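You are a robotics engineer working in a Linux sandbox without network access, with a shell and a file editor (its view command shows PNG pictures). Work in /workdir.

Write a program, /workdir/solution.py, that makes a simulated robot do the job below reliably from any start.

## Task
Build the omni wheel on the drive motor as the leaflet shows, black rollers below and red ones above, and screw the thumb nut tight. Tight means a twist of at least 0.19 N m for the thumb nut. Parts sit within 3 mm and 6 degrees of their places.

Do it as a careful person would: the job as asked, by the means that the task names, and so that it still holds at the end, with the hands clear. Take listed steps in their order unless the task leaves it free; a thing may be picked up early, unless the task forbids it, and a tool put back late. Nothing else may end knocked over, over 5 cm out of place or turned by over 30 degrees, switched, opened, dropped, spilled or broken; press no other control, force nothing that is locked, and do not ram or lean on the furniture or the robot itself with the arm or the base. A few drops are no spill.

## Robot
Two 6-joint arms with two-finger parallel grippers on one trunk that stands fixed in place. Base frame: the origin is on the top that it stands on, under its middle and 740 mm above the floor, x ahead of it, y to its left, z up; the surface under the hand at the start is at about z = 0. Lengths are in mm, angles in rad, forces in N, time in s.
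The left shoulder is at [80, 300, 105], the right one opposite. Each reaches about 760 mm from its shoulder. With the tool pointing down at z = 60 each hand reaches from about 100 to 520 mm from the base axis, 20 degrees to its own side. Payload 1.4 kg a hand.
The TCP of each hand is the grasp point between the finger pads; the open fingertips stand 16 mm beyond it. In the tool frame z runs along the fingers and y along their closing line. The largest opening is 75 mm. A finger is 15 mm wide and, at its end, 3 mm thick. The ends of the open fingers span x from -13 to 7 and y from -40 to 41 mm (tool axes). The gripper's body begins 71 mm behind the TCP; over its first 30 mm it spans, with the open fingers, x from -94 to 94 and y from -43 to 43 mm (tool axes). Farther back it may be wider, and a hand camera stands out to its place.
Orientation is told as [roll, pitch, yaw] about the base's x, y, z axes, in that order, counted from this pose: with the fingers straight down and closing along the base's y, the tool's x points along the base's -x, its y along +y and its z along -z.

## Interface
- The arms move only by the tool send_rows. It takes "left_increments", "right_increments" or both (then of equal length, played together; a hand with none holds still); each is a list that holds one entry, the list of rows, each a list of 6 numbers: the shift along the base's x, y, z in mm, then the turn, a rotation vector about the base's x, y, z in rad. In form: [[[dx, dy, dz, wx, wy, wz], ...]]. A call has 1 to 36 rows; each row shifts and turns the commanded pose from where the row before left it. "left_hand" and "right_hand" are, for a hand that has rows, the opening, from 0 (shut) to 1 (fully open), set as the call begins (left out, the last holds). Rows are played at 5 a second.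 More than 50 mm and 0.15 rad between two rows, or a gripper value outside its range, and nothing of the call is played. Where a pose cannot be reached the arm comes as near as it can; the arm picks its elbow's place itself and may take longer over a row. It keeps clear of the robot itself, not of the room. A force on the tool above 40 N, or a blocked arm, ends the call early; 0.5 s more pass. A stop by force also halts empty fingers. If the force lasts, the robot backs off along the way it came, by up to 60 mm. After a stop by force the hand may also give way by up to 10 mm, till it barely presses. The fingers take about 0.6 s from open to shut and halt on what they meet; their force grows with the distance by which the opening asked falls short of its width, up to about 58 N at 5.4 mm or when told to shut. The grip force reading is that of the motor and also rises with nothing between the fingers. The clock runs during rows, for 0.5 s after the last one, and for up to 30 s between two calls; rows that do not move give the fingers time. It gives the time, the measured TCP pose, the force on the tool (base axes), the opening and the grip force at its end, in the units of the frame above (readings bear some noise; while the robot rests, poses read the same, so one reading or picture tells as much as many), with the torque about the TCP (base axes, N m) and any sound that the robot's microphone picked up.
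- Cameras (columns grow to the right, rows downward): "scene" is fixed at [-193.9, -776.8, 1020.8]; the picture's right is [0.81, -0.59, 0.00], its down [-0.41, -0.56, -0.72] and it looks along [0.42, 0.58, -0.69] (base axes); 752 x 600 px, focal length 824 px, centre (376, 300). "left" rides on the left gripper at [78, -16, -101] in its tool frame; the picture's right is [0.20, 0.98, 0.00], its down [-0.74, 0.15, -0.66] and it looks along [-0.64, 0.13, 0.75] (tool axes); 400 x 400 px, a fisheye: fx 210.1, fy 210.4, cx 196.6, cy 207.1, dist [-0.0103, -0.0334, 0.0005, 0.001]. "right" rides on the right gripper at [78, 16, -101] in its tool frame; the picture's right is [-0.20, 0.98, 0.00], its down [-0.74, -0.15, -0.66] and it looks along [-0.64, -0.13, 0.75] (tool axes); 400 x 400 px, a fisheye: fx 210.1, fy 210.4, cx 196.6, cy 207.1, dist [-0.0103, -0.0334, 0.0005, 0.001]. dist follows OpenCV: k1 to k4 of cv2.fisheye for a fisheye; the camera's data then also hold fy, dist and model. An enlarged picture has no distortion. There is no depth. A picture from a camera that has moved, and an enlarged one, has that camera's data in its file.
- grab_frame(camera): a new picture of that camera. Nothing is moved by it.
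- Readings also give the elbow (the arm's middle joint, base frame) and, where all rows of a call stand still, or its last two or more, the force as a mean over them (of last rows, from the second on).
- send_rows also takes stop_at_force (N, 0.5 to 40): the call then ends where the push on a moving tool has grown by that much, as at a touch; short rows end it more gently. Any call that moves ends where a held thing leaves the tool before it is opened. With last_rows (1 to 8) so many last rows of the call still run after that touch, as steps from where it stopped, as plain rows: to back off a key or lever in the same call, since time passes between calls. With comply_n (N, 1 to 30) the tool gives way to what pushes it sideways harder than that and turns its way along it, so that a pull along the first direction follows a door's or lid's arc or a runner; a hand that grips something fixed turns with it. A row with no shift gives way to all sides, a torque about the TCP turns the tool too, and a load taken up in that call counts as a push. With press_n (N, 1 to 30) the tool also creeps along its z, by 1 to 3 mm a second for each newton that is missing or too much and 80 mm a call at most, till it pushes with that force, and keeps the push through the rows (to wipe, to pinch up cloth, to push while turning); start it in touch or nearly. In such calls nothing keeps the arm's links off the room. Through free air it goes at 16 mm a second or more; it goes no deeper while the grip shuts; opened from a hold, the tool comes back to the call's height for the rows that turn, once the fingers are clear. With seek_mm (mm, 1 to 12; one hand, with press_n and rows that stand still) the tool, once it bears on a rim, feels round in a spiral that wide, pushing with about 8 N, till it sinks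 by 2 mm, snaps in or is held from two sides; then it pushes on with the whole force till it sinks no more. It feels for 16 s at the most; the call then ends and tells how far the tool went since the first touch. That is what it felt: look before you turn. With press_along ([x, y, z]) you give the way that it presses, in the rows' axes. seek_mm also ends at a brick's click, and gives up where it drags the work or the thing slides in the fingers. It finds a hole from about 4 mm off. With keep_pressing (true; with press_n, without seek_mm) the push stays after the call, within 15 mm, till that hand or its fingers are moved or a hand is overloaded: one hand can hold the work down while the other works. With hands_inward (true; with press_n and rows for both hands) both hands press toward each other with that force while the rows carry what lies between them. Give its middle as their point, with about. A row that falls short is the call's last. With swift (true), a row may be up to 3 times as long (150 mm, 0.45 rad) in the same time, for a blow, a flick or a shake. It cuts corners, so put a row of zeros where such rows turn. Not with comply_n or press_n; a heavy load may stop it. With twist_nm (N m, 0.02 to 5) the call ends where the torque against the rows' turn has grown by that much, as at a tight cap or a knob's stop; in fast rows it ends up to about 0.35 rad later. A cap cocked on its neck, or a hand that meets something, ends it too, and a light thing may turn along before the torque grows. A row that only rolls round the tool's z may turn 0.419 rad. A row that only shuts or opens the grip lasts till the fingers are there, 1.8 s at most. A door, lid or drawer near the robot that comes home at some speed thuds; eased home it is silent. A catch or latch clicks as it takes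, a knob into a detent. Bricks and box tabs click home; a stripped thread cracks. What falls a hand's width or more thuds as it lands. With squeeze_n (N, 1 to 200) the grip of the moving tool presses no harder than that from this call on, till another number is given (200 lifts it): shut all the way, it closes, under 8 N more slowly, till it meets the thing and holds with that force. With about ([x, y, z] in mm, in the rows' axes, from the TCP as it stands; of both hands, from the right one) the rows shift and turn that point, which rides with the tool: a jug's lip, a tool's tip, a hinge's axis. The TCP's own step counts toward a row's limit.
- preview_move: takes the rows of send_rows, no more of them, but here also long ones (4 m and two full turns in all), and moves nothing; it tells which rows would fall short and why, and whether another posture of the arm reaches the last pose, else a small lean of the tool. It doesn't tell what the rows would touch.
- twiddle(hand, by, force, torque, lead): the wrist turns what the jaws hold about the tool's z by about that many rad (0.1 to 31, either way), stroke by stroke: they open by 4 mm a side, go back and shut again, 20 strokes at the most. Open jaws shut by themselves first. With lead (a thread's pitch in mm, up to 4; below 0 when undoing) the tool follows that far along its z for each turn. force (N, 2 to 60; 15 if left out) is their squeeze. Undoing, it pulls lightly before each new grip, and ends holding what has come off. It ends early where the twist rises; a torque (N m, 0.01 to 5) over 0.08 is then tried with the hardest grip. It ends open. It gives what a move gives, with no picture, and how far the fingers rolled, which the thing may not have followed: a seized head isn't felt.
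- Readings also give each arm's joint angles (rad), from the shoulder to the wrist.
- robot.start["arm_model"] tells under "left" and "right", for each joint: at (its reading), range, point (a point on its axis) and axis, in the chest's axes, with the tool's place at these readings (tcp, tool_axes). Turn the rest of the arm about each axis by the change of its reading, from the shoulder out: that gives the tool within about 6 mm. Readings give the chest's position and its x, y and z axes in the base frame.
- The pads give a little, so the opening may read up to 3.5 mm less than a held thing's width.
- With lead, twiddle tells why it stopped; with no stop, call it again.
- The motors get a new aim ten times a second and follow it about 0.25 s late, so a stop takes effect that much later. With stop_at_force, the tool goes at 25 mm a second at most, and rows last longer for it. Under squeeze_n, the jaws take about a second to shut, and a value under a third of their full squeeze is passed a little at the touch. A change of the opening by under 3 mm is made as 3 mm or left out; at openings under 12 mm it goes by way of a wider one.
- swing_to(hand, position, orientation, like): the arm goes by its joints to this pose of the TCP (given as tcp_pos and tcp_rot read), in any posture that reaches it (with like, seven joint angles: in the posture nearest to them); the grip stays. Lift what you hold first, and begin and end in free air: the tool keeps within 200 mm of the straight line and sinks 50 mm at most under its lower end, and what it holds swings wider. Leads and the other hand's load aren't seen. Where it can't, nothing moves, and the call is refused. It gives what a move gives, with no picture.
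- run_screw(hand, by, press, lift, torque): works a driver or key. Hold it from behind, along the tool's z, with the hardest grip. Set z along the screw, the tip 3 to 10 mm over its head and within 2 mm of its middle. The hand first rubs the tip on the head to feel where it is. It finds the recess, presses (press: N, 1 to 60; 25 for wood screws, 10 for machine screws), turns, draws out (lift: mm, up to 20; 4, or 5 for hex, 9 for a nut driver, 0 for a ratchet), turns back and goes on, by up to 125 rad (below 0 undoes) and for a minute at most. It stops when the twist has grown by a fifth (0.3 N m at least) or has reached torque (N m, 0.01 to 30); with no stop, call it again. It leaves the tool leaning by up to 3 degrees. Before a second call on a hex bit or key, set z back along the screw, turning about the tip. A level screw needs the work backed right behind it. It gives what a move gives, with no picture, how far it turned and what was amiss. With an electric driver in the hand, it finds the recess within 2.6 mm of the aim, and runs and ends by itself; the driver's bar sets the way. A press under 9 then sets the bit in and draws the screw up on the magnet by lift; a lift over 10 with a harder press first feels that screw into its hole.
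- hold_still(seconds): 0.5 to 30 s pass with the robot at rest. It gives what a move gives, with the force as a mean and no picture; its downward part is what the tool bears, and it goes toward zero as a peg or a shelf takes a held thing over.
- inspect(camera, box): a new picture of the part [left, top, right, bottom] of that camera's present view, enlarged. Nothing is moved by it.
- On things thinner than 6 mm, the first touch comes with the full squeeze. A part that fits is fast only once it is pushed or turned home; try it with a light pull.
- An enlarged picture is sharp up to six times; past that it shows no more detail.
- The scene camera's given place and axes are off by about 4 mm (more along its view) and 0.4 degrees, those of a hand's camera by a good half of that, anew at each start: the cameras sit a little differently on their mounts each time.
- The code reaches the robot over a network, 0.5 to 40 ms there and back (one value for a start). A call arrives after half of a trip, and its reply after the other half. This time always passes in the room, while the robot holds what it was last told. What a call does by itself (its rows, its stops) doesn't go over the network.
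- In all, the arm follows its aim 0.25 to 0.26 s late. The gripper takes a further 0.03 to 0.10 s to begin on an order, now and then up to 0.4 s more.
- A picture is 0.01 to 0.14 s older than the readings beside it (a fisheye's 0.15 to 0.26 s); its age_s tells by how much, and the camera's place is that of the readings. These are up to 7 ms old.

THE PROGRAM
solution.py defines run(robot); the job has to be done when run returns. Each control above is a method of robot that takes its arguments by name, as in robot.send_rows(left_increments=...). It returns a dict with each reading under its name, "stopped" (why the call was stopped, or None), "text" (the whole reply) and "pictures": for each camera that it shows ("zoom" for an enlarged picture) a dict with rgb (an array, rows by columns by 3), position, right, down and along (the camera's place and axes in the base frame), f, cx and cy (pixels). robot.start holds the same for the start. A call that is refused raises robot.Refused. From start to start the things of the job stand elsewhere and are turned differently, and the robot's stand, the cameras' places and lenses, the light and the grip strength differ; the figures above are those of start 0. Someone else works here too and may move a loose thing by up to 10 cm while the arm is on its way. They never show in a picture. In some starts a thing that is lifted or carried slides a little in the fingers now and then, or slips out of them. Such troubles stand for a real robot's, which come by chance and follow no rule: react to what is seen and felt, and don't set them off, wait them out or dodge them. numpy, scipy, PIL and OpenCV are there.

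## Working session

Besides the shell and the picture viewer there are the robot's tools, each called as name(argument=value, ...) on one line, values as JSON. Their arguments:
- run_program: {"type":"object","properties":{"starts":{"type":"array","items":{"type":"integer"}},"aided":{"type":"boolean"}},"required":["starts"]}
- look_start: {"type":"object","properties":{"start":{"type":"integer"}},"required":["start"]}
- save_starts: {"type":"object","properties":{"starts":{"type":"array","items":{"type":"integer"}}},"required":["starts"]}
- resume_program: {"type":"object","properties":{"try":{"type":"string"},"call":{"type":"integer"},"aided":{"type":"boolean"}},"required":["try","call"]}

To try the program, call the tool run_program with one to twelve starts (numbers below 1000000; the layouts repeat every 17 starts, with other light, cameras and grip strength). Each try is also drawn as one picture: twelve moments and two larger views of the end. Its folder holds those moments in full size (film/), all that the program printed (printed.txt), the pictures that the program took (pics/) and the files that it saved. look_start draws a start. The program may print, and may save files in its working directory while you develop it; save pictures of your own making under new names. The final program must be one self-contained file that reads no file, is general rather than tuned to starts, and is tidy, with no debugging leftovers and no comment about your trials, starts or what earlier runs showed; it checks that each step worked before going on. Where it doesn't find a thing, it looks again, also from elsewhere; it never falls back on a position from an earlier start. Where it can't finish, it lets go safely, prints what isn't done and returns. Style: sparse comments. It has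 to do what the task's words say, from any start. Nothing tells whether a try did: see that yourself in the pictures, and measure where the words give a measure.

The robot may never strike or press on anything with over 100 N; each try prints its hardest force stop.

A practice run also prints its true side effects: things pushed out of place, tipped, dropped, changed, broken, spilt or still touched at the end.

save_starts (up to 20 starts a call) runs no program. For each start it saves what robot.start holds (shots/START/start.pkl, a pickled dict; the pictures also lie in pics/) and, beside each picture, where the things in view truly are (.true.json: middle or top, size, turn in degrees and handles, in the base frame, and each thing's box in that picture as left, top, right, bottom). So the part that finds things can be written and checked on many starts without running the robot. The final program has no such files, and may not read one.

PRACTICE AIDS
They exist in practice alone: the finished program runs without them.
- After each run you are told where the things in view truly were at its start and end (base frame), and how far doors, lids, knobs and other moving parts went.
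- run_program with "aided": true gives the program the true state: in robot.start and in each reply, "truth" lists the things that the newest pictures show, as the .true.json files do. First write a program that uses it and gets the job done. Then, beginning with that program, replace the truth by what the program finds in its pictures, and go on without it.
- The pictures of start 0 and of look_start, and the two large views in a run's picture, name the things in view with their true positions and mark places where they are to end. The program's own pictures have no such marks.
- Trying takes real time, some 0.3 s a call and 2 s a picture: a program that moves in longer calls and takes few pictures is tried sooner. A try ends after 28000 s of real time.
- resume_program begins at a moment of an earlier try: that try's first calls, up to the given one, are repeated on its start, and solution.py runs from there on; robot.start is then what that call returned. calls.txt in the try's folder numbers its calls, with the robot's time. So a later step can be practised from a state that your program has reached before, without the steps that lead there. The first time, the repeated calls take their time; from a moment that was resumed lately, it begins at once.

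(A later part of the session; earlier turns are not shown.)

```bash
cd /workdir; cp -r dev/src dev/src_028; cat dev/src/a_base.py dev/src/b_shapes.py
```

```text
"""Builds the omni wheel on the drive motor: white plate, black rollers, blue plate, red rollers, yellow plate, nut."""
import collections
import contextlib
import functools
import itertools

import cv2
import numpy as np
from scipy import ndimage
from scipy.spatial import ConvexHull, cKDTree
from scipy.spatial.transform import Rotation

DEG = np.pi / 180
UP = np.array([0.0, 0.0, 1.0])
DOWN = np.diag([-1.0, 1.0, -1.0])


# ---------------------------------------------------------------- poses

def unit(v):
    v = np.asarray(v, float)
    return v / np.maximum(np.linalg.norm(v, axis=-1, keepdims=True), 1e-12)


def rot(v):
    return cv2.Rodrigues(np.array(v, float))[0]


def rotvec(R):
    return Rotation.from_matrix(R).as_rotvec()


def pose(p=(0, 0, 0), R=None):
    T = np.eye(4)
    T[:3, 3] = p
    if R is not None:
        T[:3, :3] = R
    return T


def upright(p, yaw=0.0):
    return pose(p, rot([0, 0, yaw]))


def inv(T):
    return pose(-T[:3, :3].T @ T[:3, 3], T[:3, :3].T)


def apply(T, P):
    return np.asarray(P, float) @ T[:3, :3].T + T[:3, 3]


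def shifted(T, d):
    return pose(T[:3, 3] + d, T[:3, :3])


def nudged(T, x):
    return pose(T[:3, 3] + x[:3], rot(x[3:]) @ T[:3, :3])


def offset(A, B):
    """The shift and the turn that lead from pose B to pose A."""
    return np.r_[A[:3, 3] - B[:3, 3], rotvec(A[:3, :3] @ B[:3, :3].T)]


def yaw_of(T):
    return np.arctan2(T[1, 0] - T[0, 1], T[0, 0] + T[1, 1])


def tilt_of(T):
    return np.arccos(np.clip(T[2, 2], -1, 1))


def wrap(a, period=2 * np.pi):
    return (a + period / 2) % period - period / 2


def turn_between(a, b):
    axis = np.cross(a, b)
    return rot(unit(axis) * np.arctan2(np.linalg.norm(axis), np.dot(a, b)))


def norm(v):
    return np.linalg.norm(v, axis=-1)


# ---------------------------------------------------------------- shapes

class Solid:
    """A convex piece, with its outward planes and its edges cut into short lengths."""

    def __init__(self, points, colour=None, drawn=True):
        points = np.asarray(points, float)
        hull = ConvexHull(points)
        self.colour, self.points = colour, points[hull.vertices]
        self.planes = np.unique(hull.equations.round(5), axis=0)
        self.middle = (points.min(0) + points.max(0)) / 2
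        self.radius = norm(points - self.middle).max()
        self.triangles = points[hull.simplices]
        self.edges = []
        if not drawn:
            return
        normals = hull.equations[:, :3]
        for i, (corners, others) in enumerate(zip(hull.simplices, hull.neighbors)):
            for k, j in enumerate(others):
                if j > i and normals[i] @ normals[j] < 0.99999:
                    a, b = points[np.delete(corners, k)]
                    n = int(np.ceil(norm(b - a) / 2.0))
                    self.edges += [[a + (b - a) * (m + 0.5) / n, (b - a) / n, normals[i], normals[j]]
                                   for m in range(n)]

    def outside(self, P):
        """How far points lie outside (a lower bound), negative within."""
        return (P @ self.planes[:, :3].T + self.planes[:, 3]).max(-1)

    def blocks(self, eye, P):
        ray = P - eye
        t = np.clip((ray @ (self.middle - eye)) / (ray * ray).sum(1), 0, 1)
        near = np.flatnonzero(norm(eye + t[:, None] * ray - self.middle) < self.radius)
        hit = np.zeros(len(P), bool)
        slope = ray[near] @ self.planes[:, :3].T
        slope[np.abs(slope) < 1e-9] = 1e-9
        t = -(self.planes[:, :3] @ eye + self.planes[:, 3]) / slope
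        enter = np.where(slope < 0, t, 0).max(1, initial=0)
        hit[near] = enter < np.where(slope > 0, t, 1).min(1, initial=1)
        return hit


class Shape:
    """A union of convex pieces; only the edges that lie on its surface are kept."""

    def __init__(self, solids):
        self.solids = solids
        edges = np.array([e for s in solids for e in s.edges]).reshape(-1, 4, 3)
        colour = np.array([s.colour for s in solids for _ in s.edges], object)
        p, n1, n2 = edges[:, 0], edges[:, 2], edges[:, 3]
        split = unit(n1 - n2)
        a, b = (self.outside(p + 0.25 * unit(n + k * split)) < 0 for n, k in ((n1, 3), (n2, -3)))
        a, b = a | (self.outside(p + 0.2 * (n1 - 0.5 * n2)) < 0), b | (self.outside(p + 0.2 * (n2 - 0.5 * n1)) < 0)
        sharp = (n1 * n2).sum(1) < 0.85
        keep = (self.outside(p + 0.1 * unit(n1 + n2)) > 0) & ~(sharp & (a | b))
        self.p, self.t, self.n1, self.n2 = edges[keep].transpose(1, 0, 2)
        self.sharp, self.colour = sharp[keep], colour[keep]
        self.points = np.concatenate([s.points for s in solids])

    def outside(self, P):
        return np.min([s.outside(P) for s in self.solids], 0)

    def blocks(self, eye, P):
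        return np.any([s.blocks(eye, P) for s in self.solids], 0)

    @functools.lru_cache(None)
    def skin(self, step):
        """Points about a step apart on the surface."""
        found = []
        for corners in np.concatenate([s.triangles for s in self.solids]):
            n = int(norm(corners - np.roll(corners, 1, 0)).max() / step * 1.3) + 1
            i, j = np.triu_indices(n + 1)
            found.append(np.c_[i, j - i, n - j] @ corners / n)
        P = np.concatenate(found)
        return P[np.unique((P / step).round().astype(int), axis=0, return_index=True)[1]]


def ring(r, z, n=40):
    a = np.arange(n) * 2 * np.pi / n
    return np.c_[r * np.cos(a), r * np.sin(a), np.full(n, z)]


def lathe(profile, n=40):
    return np.concatenate([ring(r, z, n) for r, z in profile])


def prism(outline, z0, z1, yaw=0.0):
    return apply(upright([0, 0, 0], yaw), [[x, y, z] for x, y in outline for z in (z0, z1)])


def box(x0, x1, y0, y1, z0, z1):
    return np.array(list(itertools.product((x0, x1), (y0, y1), (z0, z1))), float)


def rounded_box(hx, hy, z0, z1, r):
    a = np.linspace(0, np.pi / 2, 5)
    cap = np.array([[np.cos(u) * np.cos(v), np.sin(u) * np.cos(v), np.sin(v)] for u in a for v in a])
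    corner = r * np.unique(cap.round(9), axis=0) + [hx - r, hy - r, (z1 - z0) / 2 - r]
    return np.concatenate([corner * s for s in box(-1, 1, -1, 1, -1, 1)]) + [0, 0, (z0 + z1) / 2]


HOLE, HUB, SEAT_RADIUS = 8.3, 17.0, 46.0
QUARTERS = np.arange(4) * np.pi / 2


def hub(z0, z1, colour):
    a = np.linspace(-np.pi / 4, np.pi / 4, 11)
    outline = [(HOLE, -HOLE), (HOLE, HOLE)] + list(zip(HUB * np.cos(a), HUB * np.sin(a)))
    return [Solid(prism(outline, z0, z1, q), colour) for q in QUARTERS]


def star(z0, z1, yaw, colour, notched):
    """Four arms with wedge-shaped heads; at yaw 0 they lie on the diagonals."""
    rim = [(52.4, 21), (52.4, 26.5), (48.5, 33.9), (41, 41), (21, 21)]
    spoke = [(13, -6.5), (13, 6.5), (38, 6.5), (38, -6.5)]
    pieces = []
    for q in QUARTERS + yaw:
        pieces.append(prism(spoke, z0, z1, q + np.pi / 4))
        for flip in (1, -1):
            half = [prism(rim, z0, z1 - 6 if notched else z1)]
            if notched:
                half += [prism([(51.6, 27.7), (48.5, 33.9), (41, 41), (27.7, 27.7)], z1 - 6, z1),
                         np.r_[prism([(21, 21), (41.3, 21), (41.3, 27.7), (27.7, 27.7)], z1 - 6, z1),
                               box(42, 43, 21, 27.7, z1 - 6, z1 - 1.8)],
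                         np.r_[box(50.6, 52.4, 21, 26.5, z1 - 6, z1), box(49, 50, 21, 26.5, z1 - 6, z1 - 1.8)]]
            pieces += [apply(upright([0, 0, 0], q), h if flip > 0 else h[:, [1, 0, 2]]) for h in half]
    return [Solid(p, colour) for p in pieces]


def roller(colour):
    x = np.linspace(-20, 20, 11)
    barrel = lathe(zip(np.sqrt(60 ** 2 - x ** 2) - SEAT_RADIUS, x), 32)
    pin = lathe([(2.1, -26.5), (2.5, -26.1), (2.5, 26.1), (2.1, 26.5)], 16)
    return Shape([Solid(barrel[:, [2, 0, 1]], colour), Solid(pin[:, [2, 0, 1]], "steel")])


COLLAR_TOP, SQUARE_TOP, SHAFT_TOP = 80.0, 126.5, 143.0


def motor():
    square = np.r_[box(-8, 8, -8, 8, 79, 123.8), box(-5.9, 5.9, -5.9, 5.9, SQUARE_TOP, SQUARE_TOP)]
    return Shape([Solid(rounded_box(64.8, 59.8, 0, 12.4, 2), "grey"),
                  Solid(rounded_box(29, 29, 9, 56, 2.8), "black"),
                  Solid(rounded_box(30.2, 30.2, 49.3, 66, 5), "steel"),
                  Solid(lathe([(16.8, 63), (16.8, 79.3)]), "steel"),
                  Solid(square, "steel"),
                  Solid(lathe([(4.7, SQUARE_TOP), (4.7, 140), (4, SHAFT_TOP)], 24), "steel")])


def nut(detailed=False):
    rim = [(18.05, 4), (18.05, 15.4), (17.45, 16)] if detailed else [(17.8, 4), (17.8, 16)]
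    wedge = np.concatenate([ring(r, z)[:6] for r, z in rim] + [ring(5.6, z, 8)[:2] for z in (4, 16)])
    pieces = [apply(upright([0, 0, 0], k * np.pi / 4), wedge) for k in range(8)]
    return Shape([Solid(p, "brass") for p in pieces + [lathe([(10.9, 0), (10.9, 4.5)])] * detailed])


def rack():
    posts = [box(x + e - 2.5, x + e + 2.5, y - 7, y + 7, 4, 26) for x, y in RACK_SEATS for e in (-24, 24)]
    return Shape([Solid(box(-85, 85, -98, 98, 0, 4), "grey")] + [Solid(p, "grey", False) for p in posts])


def finger():
    """The finger on the +y side with the hand shut, in the tool's frame."""
    cuts = [np.r_[box(x0, x1, y0, y0 + 0.8, z, z), box(x0 + 0.9, x1 - 1.1, y1, y1, z, z)] for z, x0, x1, y0, y1 in (
        (16, -5.4, 5, 0, 2.9), (14.8, -6.4, 6, 0, 3.2), (0.6, -19.2, 6.7, 0, 5.1), (-20, -36, 8.1, 1.1, 8.9),
        (-32, -50, 9.5, 1.3, 14), (-48, -88, 11, 1.5, 21), (-58, -94, 12, 1.5, 22))]
    return Shape([Solid(np.r_[a, b], "black", a[0, 2] > 0) for a, b in zip(cuts, cuts[1:])])


def palm():
    return Shape([Solid(p, None, False) for p in (box(-94, 6, -43, 43, -90, -68), box(-94, -30, -25, 25, -68, -58),
                                                  lathe([(32, -90), (32, -200)], 12) - [44, 0, 0])])


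def fittings():
    """The hand camera on its bracket, and the box opposite."""
    bracket = np.r_[box(70, 85, -24, 24, -125, -110), box(-20, -5, -8, 8, -175, -160)]
    return Shape([Solid(p, None, False) for p in (box(61, 95, -33, 33, -125, -85), bracket,
                                                  box(-112, -70, -20, 20, -135, -90))])


RACK_SEATS = list(itertools.product((-45, 45), (-75, -25, 25, 75)))
MAST = np.array([[0.0, 0, 60], [-165, 0, 540]])
FINGER, PALM, FITTINGS = finger(), palm(), fittings()
LINK = Shape([Solid(lathe([(50, 0), (50, 264)], 12), None, False)])
SHEET = Shape([Solid([(x, y + e, z) for x in (-210, 210) for y, z in ((-71, -134), (71, 134)) for e in (0, 2)], "grey")])
SHAPES = {
    "white": Shape(hub(0, 12, "white") + star(0, 12, 0, "white", True)),
    "blue": Shape(hub(0, 28, "blue") + star(0, 7, 0, "blue", False) + star(16, 28, np.pi / 4, "blue", True)),
    "yellow": Shape(hub(0, 7, "yellow") + star(0, 7, np.pi / 4, "yellow", False)),
    "black": roller("black"),
    "red": roller("red"),
    "nut": nut(),
    "motor": motor(),
    "rack": rack(),
    "leaflet": Shape([Solid([(x, y, z) for x in (-210, 210) for y, z in ((-97, 0), (45, 268), (97, 0))], None, False)]),
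    "mast": Shape([Solid(lathe([(52, 0), (52, 65)], 12), None, False),
                   Solid(np.concatenate([ring(24, 0, 8) + end for end in MAST]), None, False)]),
}
CLOSE_UPS = SHAPES | {"nut": nut(True)}
```

```bash
cd /workdir; cat dev/src/c_fit.py dev/src/d_kin.py
```

```text
# ---------------------------------------------------------------- pictures and model fitting

def ramp(x, a, b):
    return np.clip((x - a) / (b - a), 0, 1)


def tint_of(rgb):
    """The camera's colour cast and brightness, from the green table top."""
    level = np.log(rgb[::3, ::3].reshape(-1, 3) + 8.0)
    red, green, blue = level.T
    table = (2 * green - red - blue > 0.2) & (green > np.maximum(red, blue) + 0.04) & (green > 3.9)
    return np.median(level[table], 0) + [0.16, 0, 0.13] if table.sum() > 50 else np.full(3, 5.0)


def likeness(rgb, tint, name, faded=1.0):
    """How well pixels suit a colour, or that colour faded by glare, from 0 to 1."""
    level = np.log(rgb + 8.0) - tint
    u, w, bright = faded * (level[..., 0] - level[..., 1]), faded * (level[..., 2] - level[..., 1]), level.max(-1)
    if name == "blue":
        return ramp(w - u, 0.25, 0.5) * ramp(w, 0.1, 0.25)
    if name == "yellow":
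        return ramp(w, -0.42, -0.62) * ramp(u, 0.65, 0.45) * ramp(u, -0.05, 0.08)
    if name == "brass":
        return ramp(w, -0.22, -0.4) * ramp(u, -0.12, -0.02)
    if name == "red":
        return ramp(u, 0.4, 0.7) * ramp(w, -0.5, -0.3)
    if name == "green":
        return ramp(u + w, -0.12, -0.22) * ramp(np.abs(u - w), 0.3, 0.18)
    if name == "black":
        return ramp(bright, -0.45, -0.75) * ramp(np.hypot(u, w), 0.3, 0.18)
    if name == "steel":
        return ramp(np.hypot(u, w), 0.4, 0.25)
    neutral = ramp(np.hypot(u, w), 0.18, 0.1)
    return neutral * ramp(bright, -0.25, 0.15) if name == "white" else neutral


class View:
    """A picture with its camera; T takes the camera's axes (right, down, along) into the base frame."""

    def __init__(self, data, tint=None, fixed=False):
        self.rgb, self.fixed = np.ascontiguousarray(data["rgb"]), fixed
        self.tint = tint_of(self.rgb) if tint is None else tint
        axes = np.array([data["right"], data["down"], data["along"]], float).T
        self.T = pose(data["position"], rot(rotvec(axes)))
        self.f = np.array([data["f"], data.get("fy", data["f"])], float)
        self.c = np.array([data["cx"], data["cy"]], float) - 0.5
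        self.k = np.array(data["dist"], float) if data.get("model") == "fisheye" else None
        self.size = np.array(self.rgb.shape[1::-1])
        self.smooth = cv2.GaussianBlur(self.rgb.astype(np.float32), (0, 0), 0.7)

    @property
    def eye(self):
        return self.T[:3, 3]

    def project(self, P):
        d = (np.asarray(P, float) - self.eye) @ self.T[:3, :3]
        if self.k is None:
            return d[..., :2] / np.maximum(d[..., 2:], 1e-3) * self.f + self.c
        r = np.maximum(norm(d[..., :2]), 1e-9)
        a = np.minimum(np.arctan2(r, d[..., 2]), 1.4)
        a = a * np.polyval(np.r_[self.k[::-1], 1], a * a)
        return d[..., :2] * (a / r)[..., None] * self.f + self.c

    def inside(self, uv, margin=2):
        ok = ((uv >= margin) & (uv <= self.size - 1 - margin)).all(-1)
        return ok if self.k is None else ok & (norm(uv - self.c) < 1.02 * self.f[0] - margin)

    def sample(self, uv):
        flat = np.clip(uv, -9, 9999).reshape(-1, uv.shape[-2], 2).astype(np.float32)
        out = cv2.remap(self.smooth, flat, None, cv2.INTER_LINEAR, borderMode=cv2.BORDER_REPLICATE)
        return out.reshape(uv.shape[:-1] + (3,))

    def shows(self, P, colour):
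        """How well the picture suits a colour at these points; 0 outside it."""
        uv = self.project(P)
        return likeness(self.sample(uv), self.tint, colour) * self.inside(uv)


def visible_edges(view, items, blockers=(), limit=500):
    """Points on the visible edges of the (shape, pose) items: place, direction, outward side, outline, colour."""
    found = []
    for shape, T in items:
        eye = apply(inv(T), view.eye)
        to_eye = unit(eye - shape.p)
        f1, f2 = (to_eye * shape.n1).sum(1), (to_eye * shape.n2).sum(1)
        outline = f1 * f2 < 0
        k = outline | (shape.sharp & (f1 > 0.08) & (f2 > 0.08))
        R = T[:3, :3]
        found.append((apply(T, shape.p[k]), shape.t[k] @ R.T, unit(shape.n1[k] + shape.n2[k]) @ R.T,
                      outline[k], shape.colour[k]))
    p, t, out, outline, colour = (np.concatenate(x) for x in zip(*found))
    uv = view.project(p)
    length = np.minimum(norm(view.project(p + t) - uv), 50) * view.inside(uv, 3)
    step = max(length.sum() / (2 * limit), 2.0)
    k = np.flatnonzero(np.diff(np.floor(np.cumsum(length) / step), prepend=0) > 0)
    for shape, T in list(items) + list(blockers):
        if len(k):
            k = k[~shape.blocks(apply(inv(T), view.eye), apply(inv(T), p[k] + 0.15 * out[k]))]
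    return p[k], unit(t[k]), out[k], outline[k], colour[k]


class Probe:
    """Search lines across the model's edges in one view, with the picture's edge strength along them."""

    def __init__(self, view, items, blockers, reach, limit):
        self.view = view
        self.p, t, out, self.outline, self.colour = visible_edges(view, items, blockers, limit)
        if len(self.p) < 4:
            self.p = self.p[:0]
            return
        self.uv = view.project(self.p)
        along = unit(view.project(self.p + 0.1 * t) - self.uv)
        n = np.c_[-along[:, 1], along[:, 0]]
        self.n = n * np.where(((view.project(self.p + 0.1 * out) - self.uv) * n).sum(1) < 0, -1, 1)[:, None]
        steps = np.arange(-reach - 3, reach + 4)
        line = self.uv[:, None] + steps[None, :, None] * self.n[:, None]
        rgb = sum(view.sample(line + s * along[:, None]) for s in (-1.3, 0, 1.3)) / 3
        level = np.log(rgb + 14)
        change = level[:, 2:] - level[:, :-2]
        grey = change.mean(2, keepdims=True)
        slope = np.sqrt(grey[..., 0] ** 2 + 2 * ((change - grey) ** 2).sum(2))
        left, mid, right = slope[:, 1:-3], slope[:, 2:-2], slope[:, 3:-1]
        peak = (mid > left) & (mid >= right) & view.inside(line[:, 3:-3])
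        self.at = steps[3:-3] + np.clip(0.5 * (left - right) / np.minimum(left - 2 * mid + right, -1e-9), -0.5, 0.5)
        height = mid - 0.5 * np.minimum(slope[:, :-4], slope[:, 4:])
        self.strength = peak * np.clip((height - 0.025) / 0.09, 0, 1)
        for name in set(self.colour):
            k = self.colour == name
            like = likeness(rgb[k], view.tint, name)
            if name in ("blue", "red", "yellow", "brass"):
                like = np.maximum(like, 0.8 * likeness(rgb[k], view.tint, name, 2.2))
            inner = np.maximum(like[:, :-6], like[:, 1:-5])
            outer = np.minimum(like[:, 5:-1], like[:, 6:])
            if name == "white":
                inner = np.maximum(inner, 0.6 * likeness(rgb[k], view.tint, "grey")[:, 1:-5])
            self.strength[k] *= inner * np.where(self.outline[k, None], 1 - 0.5 * outer, 0.2 + 0.5 * outer)

    def match(self, points, sigma):
        """For each line: how far along it the likely edge lies from the point, and how sure that is."""
        gap = self.at - ((self.view.project(points) - self.uv) * self.n).sum(1)[:, None]
        w = self.strength * np.exp(-0.5 * (gap / sigma) ** 2)
        total = w.sum(1)
        return (w * gap).sum(1) / (total + 1e-9), total / (total + 0.25)


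class Fit:
    def __init__(self, T, score, count):
        self.T, self.score, self.count = T, score, count
        self.merit = score * min(count / 80, 1)


def fit(views, parts, T, prior=None, blockers=(), reaches=(16, 8, 4), limit=400):
    """Moves the rigid set of (shape, pose) parts from pose T till its edges lie on those of the pictures.

    prior is (pose, 6 x 6 information matrix) for shift and turn in the frame of the fit.
    """
    home, stiffness = prior or (T, np.diag([1 / 30.0 ** 2] * 3 + [1 / 0.3 ** 2] * 3))
    score, count = 0.0, 0
    for reach in reaches:
        probes = [Probe(v, [(s, T @ L) for s, L in parts], blockers, reach, limit) for v in views]
        probes = [(p, apply(inv(T), p.p)) for p in probes if len(p.p)]
        if not probes:
            return Fit(T, 0.0, 0)
        for sigma in np.maximum(reach * np.array([0.55, 0.45, 0.35, 0.27, 0.2, 0.2]), 0.8):
            H, g = stiffness.copy(), stiffness @ offset(home, T)
            for probe, local in probes:
                P = apply(T, local)
                gap, w = probe.match(P, sigma)
                uv = probe.view.project(P)
                J = np.stack([((probe.view.project(P + 0.05 * e) - uv) * probe.n).sum(1) / 0.05 for e in np.eye(3)], 1)
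                J = np.c_[J, np.cross(P - T[:3, 3], J)]
                w = w / (10 * sigma ** 2)
                H += J.T @ (J * w[:, None])
                g += J.T @ (w * gap)
            T = nudged(T, np.linalg.solve(H, g))
        sure = np.concatenate([probe.match(apply(T, local), 1.0)[1] for probe, local in probes])
        score, count = sure.mean() / 0.8, len(sure)
    return Fit(T, score, count)


# ---------------------------------------------------------------- searching a picture

CELL = 2.5
SEARCH = {  # colour, height of the outline over the table, over the part's origin, yaws to try
    "white": ("white", 15, 10, np.arange(0, 90, 7.5)),
    "blue": ("blue", 26, 22, np.arange(0, 90, 7.5)),
    "yellow": ("yellow", 19, 6, np.arange(0, 90, 7.5)),
    "black": ("black", 14, 0, np.arange(0, 180, 15)),
    "red": ("red", 14, 0, np.arange(0, 180, 15)),
    "nut": ("yellow", 11, 11, [0]),
    "motor": ("grey", 6, 6, np.arange(0, 180, 7.5)),
    "rack": ("grey", 4, 4, np.arange(0, 180, 7.5)),
}


@functools.lru_cache(None)
def stencils(name):
    """The thing's outline from above at each yaw: positive within, negative in a band around it."""
    shape, made = SHAPES[name], []
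    n = int(norm(shape.points[:, :2]).max() / CELL) + 7
    for yaw in SEARCH[name][3]:
        mask = np.zeros((2 * n + 1, 2 * n + 1), np.uint8)
        for solid in shape.solids:
            if solid.colour != "steel":
                xy = apply(upright([0, 0, 0], yaw * DEG), solid.points)[:, 1::-1] / CELL + n
                cv2.fillConvexPoly(mask, cv2.convexHull((16 * xy).round().astype(np.int32)), 1, shift=4)
        within, around = ndimage.distance_transform_edt(mask), ndimage.distance_transform_edt(1 - mask)
        within, around = (within > 1) & (within < 9), (around > 1) & (around < 6)
        made.append((within / within.sum() - around / around.sum()).astype(np.float32))
    return made


def hunt(view, name, middle=(300, 0), reach=650, count=4, floor=0.0):
    """Rough poses at which the picture, laid out on the table, looks like the thing; the best first."""
    colour, z, lift, yaws = SEARCH[name]
    steps = np.arange(-reach - 90, reach + 90, CELL)
    P = np.stack(np.meshgrid(middle[0] + steps, middle[1] + steps, [floor + z], indexing="ij"), -1)[:, :, 0]
    like = view.shows(P, colour)
    if colour == "grey":
        like = np.maximum(like, 0.6 * view.inside(view.project(P))) * (1 - view.shows(P, "green"))
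    scores = np.array([cv2.filter2D(like.astype(np.float32), -1, k) for k in stencils(name)])
    best = scores.max(0) * (norm(P[..., :2] - middle[:2]) < reach)
    peaks = np.argwhere((best == ndimage.maximum_filter(best, 13)) & (best > 0.2))
    peaks = sorted(map(tuple, peaks), key=lambda ij: -best[ij])[:count]
    return [upright(P[i, j] - lift * UP, yaws[scores[:, i, j].argmax()] * DEG) for i, j in peaks]


def spread(mm, degrees):
    """An information matrix for a pose that is known to about so much."""
    return np.diag(1 / np.r_[np.broadcast_to(mm, 3), np.broadcast_to(degrees, 3) * DEG] ** 2)


def scattered(T, rings, step=11.0):
    return [shifted(T, d) for k in range(rings + 1) for d in ring(k * step, 0, max(6 * k, 1))]


def lookalikes(name, T, riders=()):
    square = (0, 90, 180, 270) if riders else (0, 90)
    angles = {"blue": (0, 22.5, 45, 67.5), "motor": square, "rack": square, "red": (0, 40, -40), "black": (0, 40, -40)}
    return [T @ upright([0, 0, 0], a * DEG) for a in angles.get(name, [0])]


def lock_on(view, name, starts, blockers=(), riders=()):
    """Fits a thing from each of some rough poses, and gives the best fit."""
    pivot = pose(90 * UP * (name == "motor"))
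    parts = [(s, inv(pivot) @ L) for s, L in [(SHAPES[name], np.eye(4)), *riders]]
    here = (starts[0] @ pivot)[:3, 3]
    wide = np.clip(9 * norm(view.project(here + view.T[:3, 0]) - view.project(here)), 4, 24)
    reaches = np.geomspace(wide, 3, 3).round().astype(int)
    tilt = 1 if view.fixed and name in ("motor", "rack", "nut") else 8
    known = spread([15, 15, 6 if view.fixed else 12], [tilt, tilt, 20])
    best = max((fit([view], parts, T @ pivot, (T @ pivot, known), blockers, reaches, 150) for T in starts),
               key=lambda f: f.merit)
    for _ in range(2):
        best = fit([view], parts, best.T, (shifted(best.T, (here[2] - best.T[2, 3]) * UP), known), blockers, reaches[1:])
    best.T = best.T @ inv(pivot)
    return best


def slipped(X, tool):
    """Poses that a held part may have slid or swung to between the pads."""
    pads = shifted(tool, 12 * tool[:3, 2])
    slid = [shifted(X, tool[:3, :3] @ d[[0, 2, 1]]) for k in range(3) for d in ring(4 * k, 0, max(6 * k, 1))]
    swung = [shifted(pads @ pose(R=rot([0, a * DEG, 0])) @ inv(pads) @ X, -drop * UP)
             for a in (-40, -25, -12, 12, 25, 40) for drop in (0, 5)]
    return slid + swung


def find_near(view, name, T, blockers, riders):
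    """Finds a thing about where it is thought to be, or else within a hand's breadth of there."""
    best = lock_on(view, name, scattered(T, 3 if name in ("motor", "rack") else 2), blockers, riders)
    if best.merit > 0.65:
        return best
    starts = [[shifted(S, z * UP) for z in (16, -16) for S in scattered(T, 3, 14)]]
    starts += [[S for L in lookalikes(name, rough, riders) for S in scattered(L, 1)]
               for rough in [best.T] + hunt(view, name, T[:3, 3], 130, 3)]
    return max([best] + [lock_on(view, name, some, blockers, riders) for some in starts],
               key=lambda f: f.merit - norm(f.T[:3, 3] - T[:3, 3]) / 1000 - abs(yaw_of(inv(T) @ f.T)) / 40)


def grounded(view, p, z):
    """The point at the same bearing and distance from the camera, but at a known height."""
    d, drop = p - view.eye, z - view.eye[2]
    return view.eye + unit(d * [1, 1, 0]) * np.sqrt(max(d @ d - drop ** 2, 1)) + drop * UP


DRAWINGS = {  # the leaflet's main blots by colour: right and up from the middle of the sheet, radius
    (0.7, 0.7, 0.7): [(-52, 22, 28), (48, 20, 26), (152, 20, 26), (-152, -108, 28), (-50, -110, 28)],
    (0.35, 0.35, 0.35): [(-150, 22, 34), (48, 62, 24), (55, -105, 36)],
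    (0.2, 0.3, 0.55): [(152, 63, 26), (182, 105, 12)],
    (0.7, 0.45, 0.5): [(-153, -68, 24), (-115, -26, 12)],
    (0.7, 0.4, 0.2): [(-50, -70, 18), (-53, -26, 13), (52, -55, 31), (152, -90, 47)],
}


def leaflet_match(view, places, step):
    """How well the picture agrees with the leaflet standing at each of the places (x, y, z, yaw)."""
    u, v = (a.ravel() for a in np.meshgrid(np.arange(-200, 201, step), np.arange(135, -170, -step)))
    ink = np.where(v[:, None] < -152, [0.55, 0.7, 0.58], 1.0)
    for colour, blots in DRAWINGS.items():
        for a, b, r in blots:
            ink[np.hypot(u - a, v - b) < r] = colour
    y, z, c, s = -97 + 0.47 * (v + 152), 0.88 * (v + 152), np.cos(places[:, 3:]), np.sin(places[:, 3:])
    uv = view.project(places[:, None, :3] + np.stack(np.broadcast_arrays(c * u - s * y, s * u + c * y, z), -1))
    w = view.inside(uv)[..., None] + 1e-6
    seen, ink = (x - (w * x).sum(1, keepdims=True) / w.sum(1, keepdims=True)
                 for x in (np.log(view.sample(uv) + 14), np.log(ink)[None]))
    seen, ink = (w * (x - 0.6 * x.mean(2, keepdims=True)) for x in (seen, ink))
    size = (seen ** 2).sum((1, 2)) * (ink ** 2).sum((1, 2)) + 1e-3
    return (seen * ink).sum((1, 2)) * np.sqrt(w.mean((1, 2)) / size)


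def find_leaflet(view):
    """Finds the leaflet, which faces the middle of the table, by its drawings and then by its edges."""
    places = np.array([(x, y, z, np.arctan2(y, x - 250) - np.pi / 2 + a * DEG)
                       for x in range(150, 851, 25) for y in range(-550, 551, 25) if 200 < np.hypot(x - 250, y) < 620
                       for z in ([0] if view.fixed else range(-44, 45, 22)) for a in range(-56, 57, 7)])
    rng = np.random.default_rng(0)
    for step, keep, sway in ((50, 1500, 0), (25, 30, 0), (12, 8, 12), (12, 4, 8), (12, 1, 4)):
        more = np.repeat(places, 40 if sway else 0, 0)
        places = np.r_[places, rng.normal(more, sway * np.array([1, 1, 0.1 if view.fixed else 1, 0.005]))]
        scores = np.concatenate([leaflet_match(view, places[k:k + 3000], step) for k in range(0, len(places), 3000)])
        places = places[np.argsort(-scores)[:keep]]
    middle = pose([0, -25, 134])
    T = upright(places[0, :3], places[0, 3]) @ middle
    known = spread([30, 30, 4], [0.5, 0.5, 8]) if view.fixed else spread(40, 8)
    found = fit([view], [(SHEET, np.eye(4))], T, (T, known), (), (12, 8, 5, 3))
    T = upright(grounded(view, found.T[:3, 3], middle[2, 3]), yaw_of(found.T)) @ inv(middle)
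    return Fit(T, min(found.score, 1.6 * scores.max()), found.count)


# ---------------------------------------------------------------- kinematics

def turns(axis, angles):
    return Rotation.from_rotvec(np.outer(angles, np.eye(3)[axis])).as_matrix()


class Chain:
    """One arm: base yaw, three pitch joints, wrist yaw and roll. Works on arrays of postures and poses."""

    def __init__(self, model, chest):
        self.used = [i for i, axis in enumerate(model["axis"]) if np.any(axis)]
        self.low, self.high = np.array(model["range"])[self.used].T
        self.zero = np.array([0, 0, 0, 0, np.pi / 2, 0])
        points, axes, T = [], [], chest
        for k, straight in zip(self.used, self.zero):
            p, a = np.array(model["point"][k]), unit(model["axis"][k])
            points.append(apply(T, p))
            axes.append(T[:3, :3] @ a)
            R = rot(a * (straight - model["at"][k]))
            T = T @ pose(p - R @ p, R)
        self.sign = np.sign(np.array(axes)[range(6), [2, 1, 1, 1, 0, 2]])
        self.foot = points[0] * [1, 1, 0]
        wrist = np.array([points[5][0], points[5][1], points[4][2]])
        self.links = np.diff([self.foot, points[1], points[2], points[3], wrist, apply(T, model["tcp"])], axis=0)

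    def frames(self, q):
        """The tool's poses and the places of shoulder, elbow, wrist joint, wrist centre and TCP."""
        a = (np.atleast_2d(q) - self.zero) * self.sign
        stages = [turns(2, a[:, 0])]
        for k in (1, 2, 3):
            stages.append(stages[-1] @ turns(1, a[:, k]))
        stages.append(stages[-1] @ turns(0, a[:, 4]) @ turns(2, a[:, 5]))
        points = self.foot + np.cumsum([R @ link for R, link in zip(stages, self.links)], 0).swapaxes(0, 1)
        T = np.tile(np.eye(4), (len(a), 1, 1))
        T[:, :3, :3], T[:, :3, 3] = stages[-1], points[:, -1]
        return (T, points) if np.ndim(q) == 2 else (T[0], points[0])

    def forward(self, q):
        return self.frames(q)[0]

    def solve(self, poses):
        """Joint angles, without regard to the limits; a pose out of reach gets a stretched elbow."""
        T = np.reshape(poses, (-1, 4, 4))
        w = T[:, :3, 3] - T[:, :3, :3] @ self.links[4] - self.foot
        heading = np.arctan2(w[:, 1], w[:, 0])
        M = turns(2, -heading) @ T[:, :3, :3]
        pitch = wrap(np.arctan2(M[:, 0, 2], M[:, 2, 2]) - 2) + 2
        shoulder, upper, fore, last = (complex(z, x) for x, _, z in self.links[:4])
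        d = w[:, 2] + 1j * norm(w[:, :2]) - shoulder - last * np.exp(1j * pitch)
        bend = np.arccos(np.clip((abs(d) ** 2 - abs(upper) ** 2 - abs(fore) ** 2) / (2 * abs(upper * fore)), -1, 1))
        elbow = bend - np.angle(fore / upper)
        lift = np.angle(d / (upper + fore * np.exp(1j * elbow)))
        a = np.c_[heading, lift, elbow, pitch - lift - elbow, -np.arcsin(np.clip(M[:, 1, 2], -1, 1)),
                  np.arctan2(M[:, 1, 0], M[:, 1, 1])]
        q = a * self.sign + self.zero
        return q if np.ndim(poses) == 3 else q[0]

    def slack(self, q):
        """The least room to a joint limit, or to an elbow that is all but stretched."""
        return np.minimum(np.minimum(q - self.low, self.high - q).min(-1), (q[..., 2] - 0.5) / 2)
```

```bash
cd /workdir; cat dev/src/e_robot.py dev/src/f_plan.py
```

```text
# ---------------------------------------------------------------- the robot

class Setback(Exception):
    """A step did not go as meant; the work is looked over and the step begun anew."""


class Moved(Setback):
    """A thing was found in a new place, which has been noted."""


class Camera:
    def __init__(self, robot, name):
        self.robot, self.name = robot, name
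        self.lens = View(robot.start["pictures"][name])
        self.fix = np.eye(4)

    def view(self, data):
        view = View(data, self.lens.tint, self.name == "scene")
        view.T = view.T @ self.fix
        return view

    def whole(self):
        return self.view(self.robot.grab_frame(camera=self.name)["pictures"][self.name])

    def zoom(self, P, margin=6.0):
        """An enlarged picture that holds the points, with a margin in mm."""
        lens = self.lens
        d = apply(inv(lens.T), P)
        flat = np.clip(d[:, :2] / np.maximum(d[:, 2:], 1), -1.1, 1.1)
        middle = (flat.min(0) + flat.max(0)) / 2
        half = max(np.ptp(flat, axis=0).max() / 2 + margin / max(d[:, 2].mean(), 60), 0.08 * lens.size[1] / lens.f[0])
        (u0, v0), (u1, v1) = lens.project(apply(lens.T, [[*middle - [half, 0], 1], [*middle + [half, 0], 1]]))
        tall = 8 if lens.k is not None else half * lens.f[0]
        corners = np.clip([u0, (v0 + v1) / 2 - tall, u1, (v0 + v1) / 2 + tall], 0, np.tile(lens.size, 2))
        if (corners[2:] - corners[:2]).min() < 12:
            return self.whole()
        return self.view(self.robot.inspect(camera=self.name, box=[int(c) for c in corners.round()])["pictures"]["zoom"])


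LAG = np.array([7, 19, 18, 18, 15, 18]) * 1e-3
SAG = np.array([0, 1, 4, 1, 0, 0]) * 1e-3
LAG_GAIN = np.array([0.3, 0.2, 0.2, 0.2, 0.25, 0.3])
SAG_GAIN = np.array([0.0, 0.4, 0.4, 0.4, 0.25, 0.15])
MIRROR = np.diag([1.0, -1.0, 1.0, 1.0])
BULK = np.r_[FITTINGS.skin(35), PALM.points, box(-10, 7, -35, 35, 16, 16)]


def hand_parts(T, gap):
    side = pose([0, gap / 2, 0])
    return [(FINGER, T @ side), (FINGER, T @ MIRROR @ side), (PALM, T)]


@functools.lru_cache(None)
def hand_points(gap, fine=True):
    P = FINGER.skin(8)
    if fine:
        P = np.r_[P, FINGER.skin(2)[FINGER.skin(2)[:, 2] > -5], FINGER.skin(3)[FINGER.skin(3)[:, 0] > -40]]
    P = P + [0, gap / 2, 0]
    return np.r_[P, P * [1, -1, 1], PALM.skin(10 if fine else 20), FITTINGS.skin(15)]


class Arm:
    """Drives one arm by its joints, allowing for each one's sag under gravity and lag from friction."""

    def __init__(self, robot, side):
        self.robot, self.side, self.camera = robot, side, Camera(robot, side)
        chest = pose(robot.start["chest position"], np.array(robot.start["chest axes"], float).T)
        self.chain = Chain(robot.start["arm_model"][side], chest)
        self.aim = self.reading(robot.start)
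        self.mount = inv(self.aim) @ self.camera.lens.T
        self.load, self.lag, self.sag = None, LAG, SAG
        self.failed_at = []
        self.read(robot.start)

    def reading(self, reply):
        R = Rotation.from_euler("xyz", reply[self.side + "_tcp_rot"]).as_matrix() @ DOWN
        return pose(reply[self.side + "_tcp_pos"], R)

    def read(self, reply):
        self.T = self.reading(reply)
        self.q = self.chain.solve(self.T)
        self.gap, self.twist = reply[self.side + "_finger_gap"], reply[self.side + "_ft_torque"][2]
        self.reply = reply
        self.camera.lens.T = self.T @ self.mount

    def held(self):
        return self.T @ self.load.T

    def parts(self):
        return hand_parts(self.T, self.gap)

    def with_load(self):
        return self.parts() + ([(self.load.shape, self.held())] if self.load else [])

    def column(self):
        return LINK, pose(self.chain.foot - 110 * UP)

    def body(self):
        joints = self.chain.frames(self.q)[1]
        links = [(LINK, pose(a, turn_between(UP, b - a))) for a, b in zip(joints[:2], joints[1:3])]
        return [self.column(), *links, (FITTINGS, self.T), *self.with_load()]

    def own_room(self, q):
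        """Room to spare from the hand to both columns and the upper arm, and from the arm to the mast."""
        T, joints = self.chain.frames(q)
        hand = np.einsum("nij,pj->npi", T[:, :3, :3], BULK) + T[:, None, :3, 3]
        links = np.concatenate([np.linspace(joints[:, k], joints[:, k + 1], 8, axis=1) for k in range(3)], 1)
        palm, foot, room = (T @ [-44, 0, -70, 1])[:, None, :3], self.chain.foot[None], []
        body, other = hand[:, BULK[:, 2] < 0], foot * [1, -1, 1]
        for P, a, b, least in ((hand, foot, foot + 105 * UP, 78), (body, other, other + 105 * UP, 88),
                               (hand, joints[:, 0], joints[:, 1], 60), (palm, joints[:, 0], joints[:, 1], 109),
                               (links, MAST[:1], MAST[1:], 85)):
            d, axis = P - a[:, None], (b - a)[:, None]
            along = np.clip((d * axis).sum(2) / (axis * axis).sum(2), 0, 1)
            room.append(norm(d - along[..., None] * axis).min(1) - least)
        return np.min(room, 0)

    def slack(self, poses):
        """How freely the arm takes these poses; under 0.03 it does not."""
        q = self.chain.solve(poses)
        return np.minimum(self.chain.slack(q), 0.03 + self.own_room(q) / 160)

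    def calibrate(self):
        """Finds where the camera truly sits, from where it sees the open fingertips."""
        fingers = hand_parts(np.eye(4), self.gap)[:2]
        tips = np.concatenate([apply(self.T @ L, FINGER.points[FINGER.points[:, 2] > -10]) for _, L in fingers])
        found = fit([self.camera.zoom(tips, 9)], fingers, self.T, (self.T, spread(4, 0.1)), (), (24, 12, 6, 4))
        if found.score > 0.5:
            mount = inv(found.T) @ self.T @ self.mount
            self.camera.fix = self.camera.fix @ inv(self.mount) @ mount
            self.mount = mount
            self.read(self.reply)
        return found.score > 0.5

    def play(self, postures, gap=None, **options):
        """Sends one row for each posture, keeping count of the robot's aim; tells whether all were in reach."""
        chain, reached = self.chain, True
        poses = list(chain.forward(np.clip(np.array(postures) - self.sag, chain.low + 0.004, chain.high - 0.004)))
        if gap is not None:
            options[self.side + "_hand"] = float(np.clip(gap / 75, 0, 1))
        while poses:
            rows = []
            while poses and len(rows) < 36:
                d = offset(poses[0], self.aim)
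                n = int(max(norm(d[:3]) / 48, norm(d[3:]) / 0.145)) + 1
                rows.append([*(d[:3] / n).round(1).tolist(), *(d[3:] / n).round(4).tolist()])
                self.aim = nudged(self.aim, np.array(rows[-1]))
                poses = poses[n == 1:]
            self.read(self.robot.send_rows(**{self.side + "_increments": [rows]}, **options))
            if self.reply["stopped"]:
                self.aim = self.T
                raise Setback(self.reply["stopped"])
            if "short by" in self.reply["text"]:
                log('SHORT', [l for l in self.reply["text"].splitlines() if "short by" in l])
                reached = False
                self.reset_aim()
        return reached

    def reset_aim(self):
        """Makes the present pose the robot's aim, which shifts unseen when a row falls short."""
        here, now = self.T, {key: list(self.reply[f"{self.side}_{key}"]) for key in ("tcp_pos", "tcp_rot", "joint angles")}
        with contextlib.suppress(self.robot.Refused):
            self.read(self.robot.swing_to(hand=self.side, position=now["tcp_pos"], orientation=now["tcp_rot"],
                                          like=now["joint angles"]))
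            self.aim = self.T if self.reply["stopped"] else here

    def follow(self, path, step=30.0, gap=None, extra=0.0, wait=0, **options):
        """Goes through the postures, then takes the push off the joints so that they stay where they are."""
        postures = [self.q] * wait
        for a, b in zip([self.q, *path], path):
            d = offset(*self.chain.forward(np.array([b, a])))
            n = int(max(norm(d[:3]), 250 * norm(d[3:]), 250 * np.abs(b - a).max()) / step) + 1
            way = np.clip((b - a) / 0.002, -1, 1)
            postures += list(np.linspace(a, b, n + 1)[1:] + (self.lag + extra) * way)
        reached = self.play(postures + [postures[-1]] * 2 + [b] * 2, gap, **options)
        log('  mv', self.side, step, extra, gap, *[np.round(1e3 * x, 1).tolist() for x in (b, b - a, self.q - b, self.sag, self.lag)])
        if reached and not extra and gap != 0 and np.abs(self.q - b).max() < 0.035:
            miss = np.clip(self.q - b, -0.02, 0.02) * np.abs(way)
            self.sag = np.clip(self.sag + SAG_GAIN * miss, -0.03, 0.03)
            self.lag = np.clip(self.lag - LAG_GAIN * miss * way, 0.4 * LAG, 2 * LAG)

    def eased(self, T):
        """The posture for a pose, with the tool leaning outward as far as the wrist needs it."""
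        side = np.cross(unit((T[:3, 3] - self.chain.foot) * [1, 1, 0]), UP)
        q = self.chain.solve(np.array([nudged(T, np.r_[0, 0, 0, side * a]) for a in np.arange(0, 1.2, 0.02)]))
        return q[np.argmax(np.minimum(self.chain.slack(q), 0.04))]

    def aloft(self, heading, height):
        """The drawn-in posture at a heading, which counts toward the middle of the table."""
        turn = -np.sign(self.chain.foot[1]) * heading * DEG
        return self.eased(upright(self.chain.foot, turn) @ pose([190, 0, height], DOWN))

    def line(self, T):
        """Postures along the straight way to a pose."""
        d = offset(T, self.T)
        n = int(max(norm(d[:3]), 100 * norm(d[3:])) / 25) + 1
        return [self.eased(nudged(self.T, d * (k + 1) / n)) for k in range(n)]

    def glide(self, T, step=15.0, gap=None):
        self.follow(self.line(T), step, gap)

    def grip(self, gap, rows=5, **options):
        self.play([self.q] * rows, gap, **options)

    def raised(self, q, dz):
        """The posture with the TCP so much higher, by the shoulder alone."""
        shoulder, *_, tcp = self.chain.frames(q)[1]
        d = tcp - shoulder
        return q - np.eye(6)[1] * (np.arcsin(np.clip((d[2] + dz) / norm(d), -1, 1)) - np.arcsin(d[2] / norm(d)))

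    def wrist_steps(self, point, moves):
        """Turns of the three wrist joints that shift a point of the tool along x and y and turn it about z."""
        local = pose(apply(inv(self.T), point))
        here, *moved = self.chain.forward(self.q + 1e-3 * np.eye(7, 6, -1)[[0, 4, 5, 6]]) @ local
        J = np.array([offset(T, here)[[0, 1, 5]] for T in moved]) / 1e-3
        return np.asarray(moves) @ np.linalg.inv(J) @ np.eye(6)[3:]

    def trim(self, point, shift, turn=0.0):
        """A fine move of a point of the tool: sideways by the wrist, up or down by the shoulder."""
        q = self.q + self.wrist_steps(point, [shift[0], shift[1], turn])
        rise = shift[2] + point[2] - apply(self.chain.forward(q) @ inv(self.T), point)[2]
        self.follow([self.raised(q, rise) if abs(rise) > 1.2 else q])

    def sink(self, depth, push=0.0):
        self.follow([self.raised(self.q, -depth)], 7, extra=push)

    def rock(self, depth, twist, aside):
        """Bears down lightly while the wrist sways, twists and moves aside, so that the held part feels its way in."""
        t = np.arange(31) * np.pi / 5
        rise = np.minimum(t / np.pi, 1)[:, None]
        sway = np.c_[1.5 * np.cos(t), 1.5 * np.sin(t), twist * np.sin(0.7 * t)]
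        steps = self.wrist_steps(self.held()[:3, 3], rise * (aside + sway * rise[::-1]))
        path = self.raised(self.q, -depth) + np.eye(6)[1] * (self.lag[1] + 0.015) + steps
        self.play([*(path + self.lag * np.clip(np.gradient(steps, axis=0) / 0.001, -1, 1)), path[-1], path[-1]])


# ---------------------------------------------------------------- planning

PLATES = {"white": (80.0, 12.0, 0.0), "blue": (92.0, 28.0, np.pi / 4), "yellow": (120.0, 7.0, np.pi / 4)}
ROLLERS = {"black": "white", "red": "blue"}
PIN_DEPTH, THREAD_TOP, NUT_SEAT, PITCH = 3.5, 136.0, 127.0, 1.5


def seats(plate):
    """The rollers' places in a plate, in its own frame."""
    _, thick, gaps = PLATES[plate]
    return [upright([0, 0, 0], gaps + q) @ upright([SEAT_RADIUS, 0, thick - PIN_DEPTH], np.pi / 2) for q in QUARTERS]


def turned(axis, angle):
    return pose(R=rot(np.eye(3)[axis] * angle))


def alike(name, T, like):
    """The pose that looks the same as T and lies nearest to another."""
    if name in ROLLERS or name == "nut":
        k = 0 if name in ROLLERS else 2
        axis = T[:3, k] * np.sign(T[:3, k] @ like[:3, k])
        return pose(T[:3, 3], turn_between(like[:3, k], axis) @ like[:3, :3])
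    period = np.pi if name == "rack" else np.pi / 2
    return T @ turned(2, np.round(yaw_of(inv(T) @ like) / period) * period)


def pinch(pitch, depth):
    """The pitched tool with its lowest corner so deep under the origin, and the fingers centred at that level."""
    R = rot([0, -pitch, 0]) @ DOWN
    P = FINGER.skin(1)[FINGER.skin(1)[:, 2] > -8] @ R.T
    level = P[:, 2].min() + depth
    x = P[P[:, 2] < level, 0]
    return pose([-(x.min() + x.max()) / 2, 0, -level], R)


@functools.lru_cache(None)
def grips(name):
    """The ways to hold a part, as (cost, tool in the part's frame), and the turns that leave the part the same.

    "ends" stands for a roller taken by its end faces, above the pins, where there is no room at its sides.
    """
    if name in PLATES:
        _, thick, gaps = PLATES[name]
        ways = [(((a - 17) / 14) ** 2, upright([0, 0, thick], gaps) @ pinch(a * DEG, 6 if 5 < a < 30 else 4.8))
                for a in range(-15, 56, 5)]
        return ways, [(0.0, turned(2, q)) for q in QUARTERS]
    if name == "nut":
        ways = [(((a - 10) / 20) ** 2, pose([0, 0, 16]) @ pinch(a * DEG, 9)) for a in range(-15, 56, 5)]
        return ways, [(0.0, turned(2, a * DEG)) for a in range(0, 360, 15)]
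    ways = [(((a - 8) / 22) ** 2 + (x / 5) ** 2, pose([x, 0, 0], rot([0, -a * DEG, 0]) @ DOWN) @ pose([2, 0, -10]))
            for a in range(-25, 51, 5) for x in (0, -5, 5)]
    if name == "ends":
        ways = [(3.0, upright([0, 0, 10.6], np.pi / 2) @ pinch(a * DEG, 6)) for a in (10, 20)]
    return ways, [((a / 22) ** 2, turned(2, flip) @ turned(0, a * DEG)) for a in range(-35, 36, 5) for flip in (0, np.pi)]


class Thing:
    def __init__(self, name, T, racked=False):
        self.name, self.shape, self.T, self.racked = name, SHAPES[name], T, racked

    @property
    def place(self):
        return self.T[:3, 3]

    @property
    def part(self):
        return self.shape, self.T


class Room:
    """How much room the hand has, from 0 to 4, among the parts it watches and the others, which are less sure."""

    def __init__(self, watched, others):
        near = [apply(T, s.skin(2)) for s, T in watched]
        far = [apply(T, s.skin(8)) - drop * UP for s, T in others for drop in (0, 30, 60)]
        self.near, self.far = (cKDTree(np.concatenate(P + [[[0, 0, -999]]]), balanced_tree=False) for P in (near, far))

    def around(self, T, gap):
        fine, rough = hand_points(gap), hand_points(gap, False)
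        near = self.near.query(apply(T, fine), distance_upper_bound=16)[0] - 6 * (fine[:, 2] < -80)
        near = near / np.clip(0.08 * norm(fine), 4, 10)
        far = self.far.query(apply(T, rough), distance_upper_bound=40)[0] / np.minimum(12 + 0.22 * norm(rough), 40)
        return min(4 * near.min(), 4 * far.min(), apply(T, fine)[:, 2].min() + 4, 4.0)


def best_hold(arm, X, tool, turns_, room, gap, rises=(0,), bound=np.inf):
    """The cheapest of the alike tool poses at a part's pose X: (cost, the turn chosen)."""
    poses = np.array([X @ S @ tool for _, S in turns_])
    slack = np.min([arm.slack(pose(z * UP) @ poses) for z in rises], 0)
    costs = np.array([c for c, _ in turns_]) + (np.maximum(0.22 - slack, 0) / 0.11) ** 2
    for T in arm.failed_at:
        unlike = norm((poses - T)[:, :3, :3].reshape(-1, 9)) / 0.6
        costs += 3 * np.exp(-unlike ** 2) * (norm(poses[:, :3, 3] - T[:3, 3]) < 80)
    best = bound, None
    for i in np.argsort(costs):
        if costs[i] >= best[0]:
            break
        if slack[i] > 0.03:
            free = room.around(poses[i], gap)
            cost = costs[i] + ((4 - free) / 1.1) ** 2
            if free > 0.8 and cost < best[0]:
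                best = cost, turns_[i][1]
    return best


def best_sweep(arm, M, tool, room, gap):
    """The longest clockwise stroke at the nut: (cost, the turn at which it begins, its angle)."""
    yaws = np.arange(0, 720, 5) * DEG
    poses = np.array([M @ upright(NUT_SEAT * UP, a) @ tool for a in yaws[:72]])
    ok = np.min([arm.slack(pose(z * UP) @ poses) for z in (0, 16)], 0) > 0.09
    ok[ok] = [room.around(T, gap) > 1.5 for T in poses[ok]]
    run = list(itertools.accumulate(np.tile(ok, 2), lambda n, good: (n + 1) * good, initial=0))[1:]
    angle = min(5 * (max(run) - 1), 130)
    if angle < 45:
        return np.inf, None, 0.0
    return 3 * (130 / angle - 1), turned(2, yaws[np.argmax(run)] - (5 * (max(run) - 1) - angle) / 2 * DEG), angle * DEG


def route(arm, goal, parts):
    """Postures that lead to the goal, over or around the parts."""
    chain = arm.chain
    tree = cKDTree(np.concatenate([apply(T, s.skin(8)) + droop * UP for s, T in parts for droop in (0, 15)]))
    body = hand_points(round(arm.gap), False)[::2]
    if arm.load:
        body = np.r_[body, apply(arm.load.T, arm.load.shape.skin(10))]

    def room(q):
        T, joints = chain.frames(q)
        hand = np.einsum("nij,pj->npi", T[:, :3, :3], body) + T[:, None, :3, 3]
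        links = np.concatenate([np.linspace(joints[:, k], joints[:, k + 1], 7, axis=1) for k in range(3)], 1)[:, 3:]
        return np.min([tree.query(hand, distance_upper_bound=35)[0].min(1), hand[..., 2].min(1) + 10,
                       tree.query(links, distance_upper_bound=80)[0].min(1) - 45,
                       np.minimum(arm.own_room(q) + 15, 35)], 0)

    def over(q, z, radius):
        T = chain.forward(q)
        out = (T[:3, 3] - chain.foot) * [1, 1, 0]
        return arm.eased(shifted(T, max(z - T[2, 3], 0) * UP - unit(out) * max(norm(out) - radius, 0)))

    @functools.lru_cache(None)
    def leg(a, b):
        q = np.linspace(a, b, int(np.abs(np.subtract(a, b)).max() / 0.04) + 2)
        tcp, free = chain.forward(q)[:, :3, 3], room(q)
        steps = norm(np.diff(tcp, axis=0)) + 40 * norm(np.diff(q, axis=0))
        return steps @ (1 + ((35 - free[1:]) / 7) ** 2 + 500 * (free[1:] < least))

    here, there = room(np.array([arm.q, goal]))
    least = min(8, 0.8 * here, max(0.8 * there, 3))
    stops = [[tuple(over(q, z, r)) for z, r in itertools.product((0, 110, 200, 280, 360), (900, 260, 160))
              if z > 150 or r > 500] for q in (arm.q, goal)]
    ways = [(tuple(arm.q), a, b, tuple(goal)) for k, a in enumerate(stops[0]) for b in (stops[1][0], stops[1][k])]
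    ways += [(tuple(arm.q), tuple(arm.q), b, tuple(goal)) for b in stops[1]]
    way = min(ways, key=lambda w: sum(leg(a, b) for a, b in zip(w, w[1:])))
    if sum(leg(a, b) for a, b in zip(way, way[1:])) > 15000:
        raise Setback("no free way for the " + arm.side + " arm")
    return [np.array(b) for a, b in zip(way, way[1:]) if np.abs(np.subtract(a, b)).max() > 0.002] or [goal]
```

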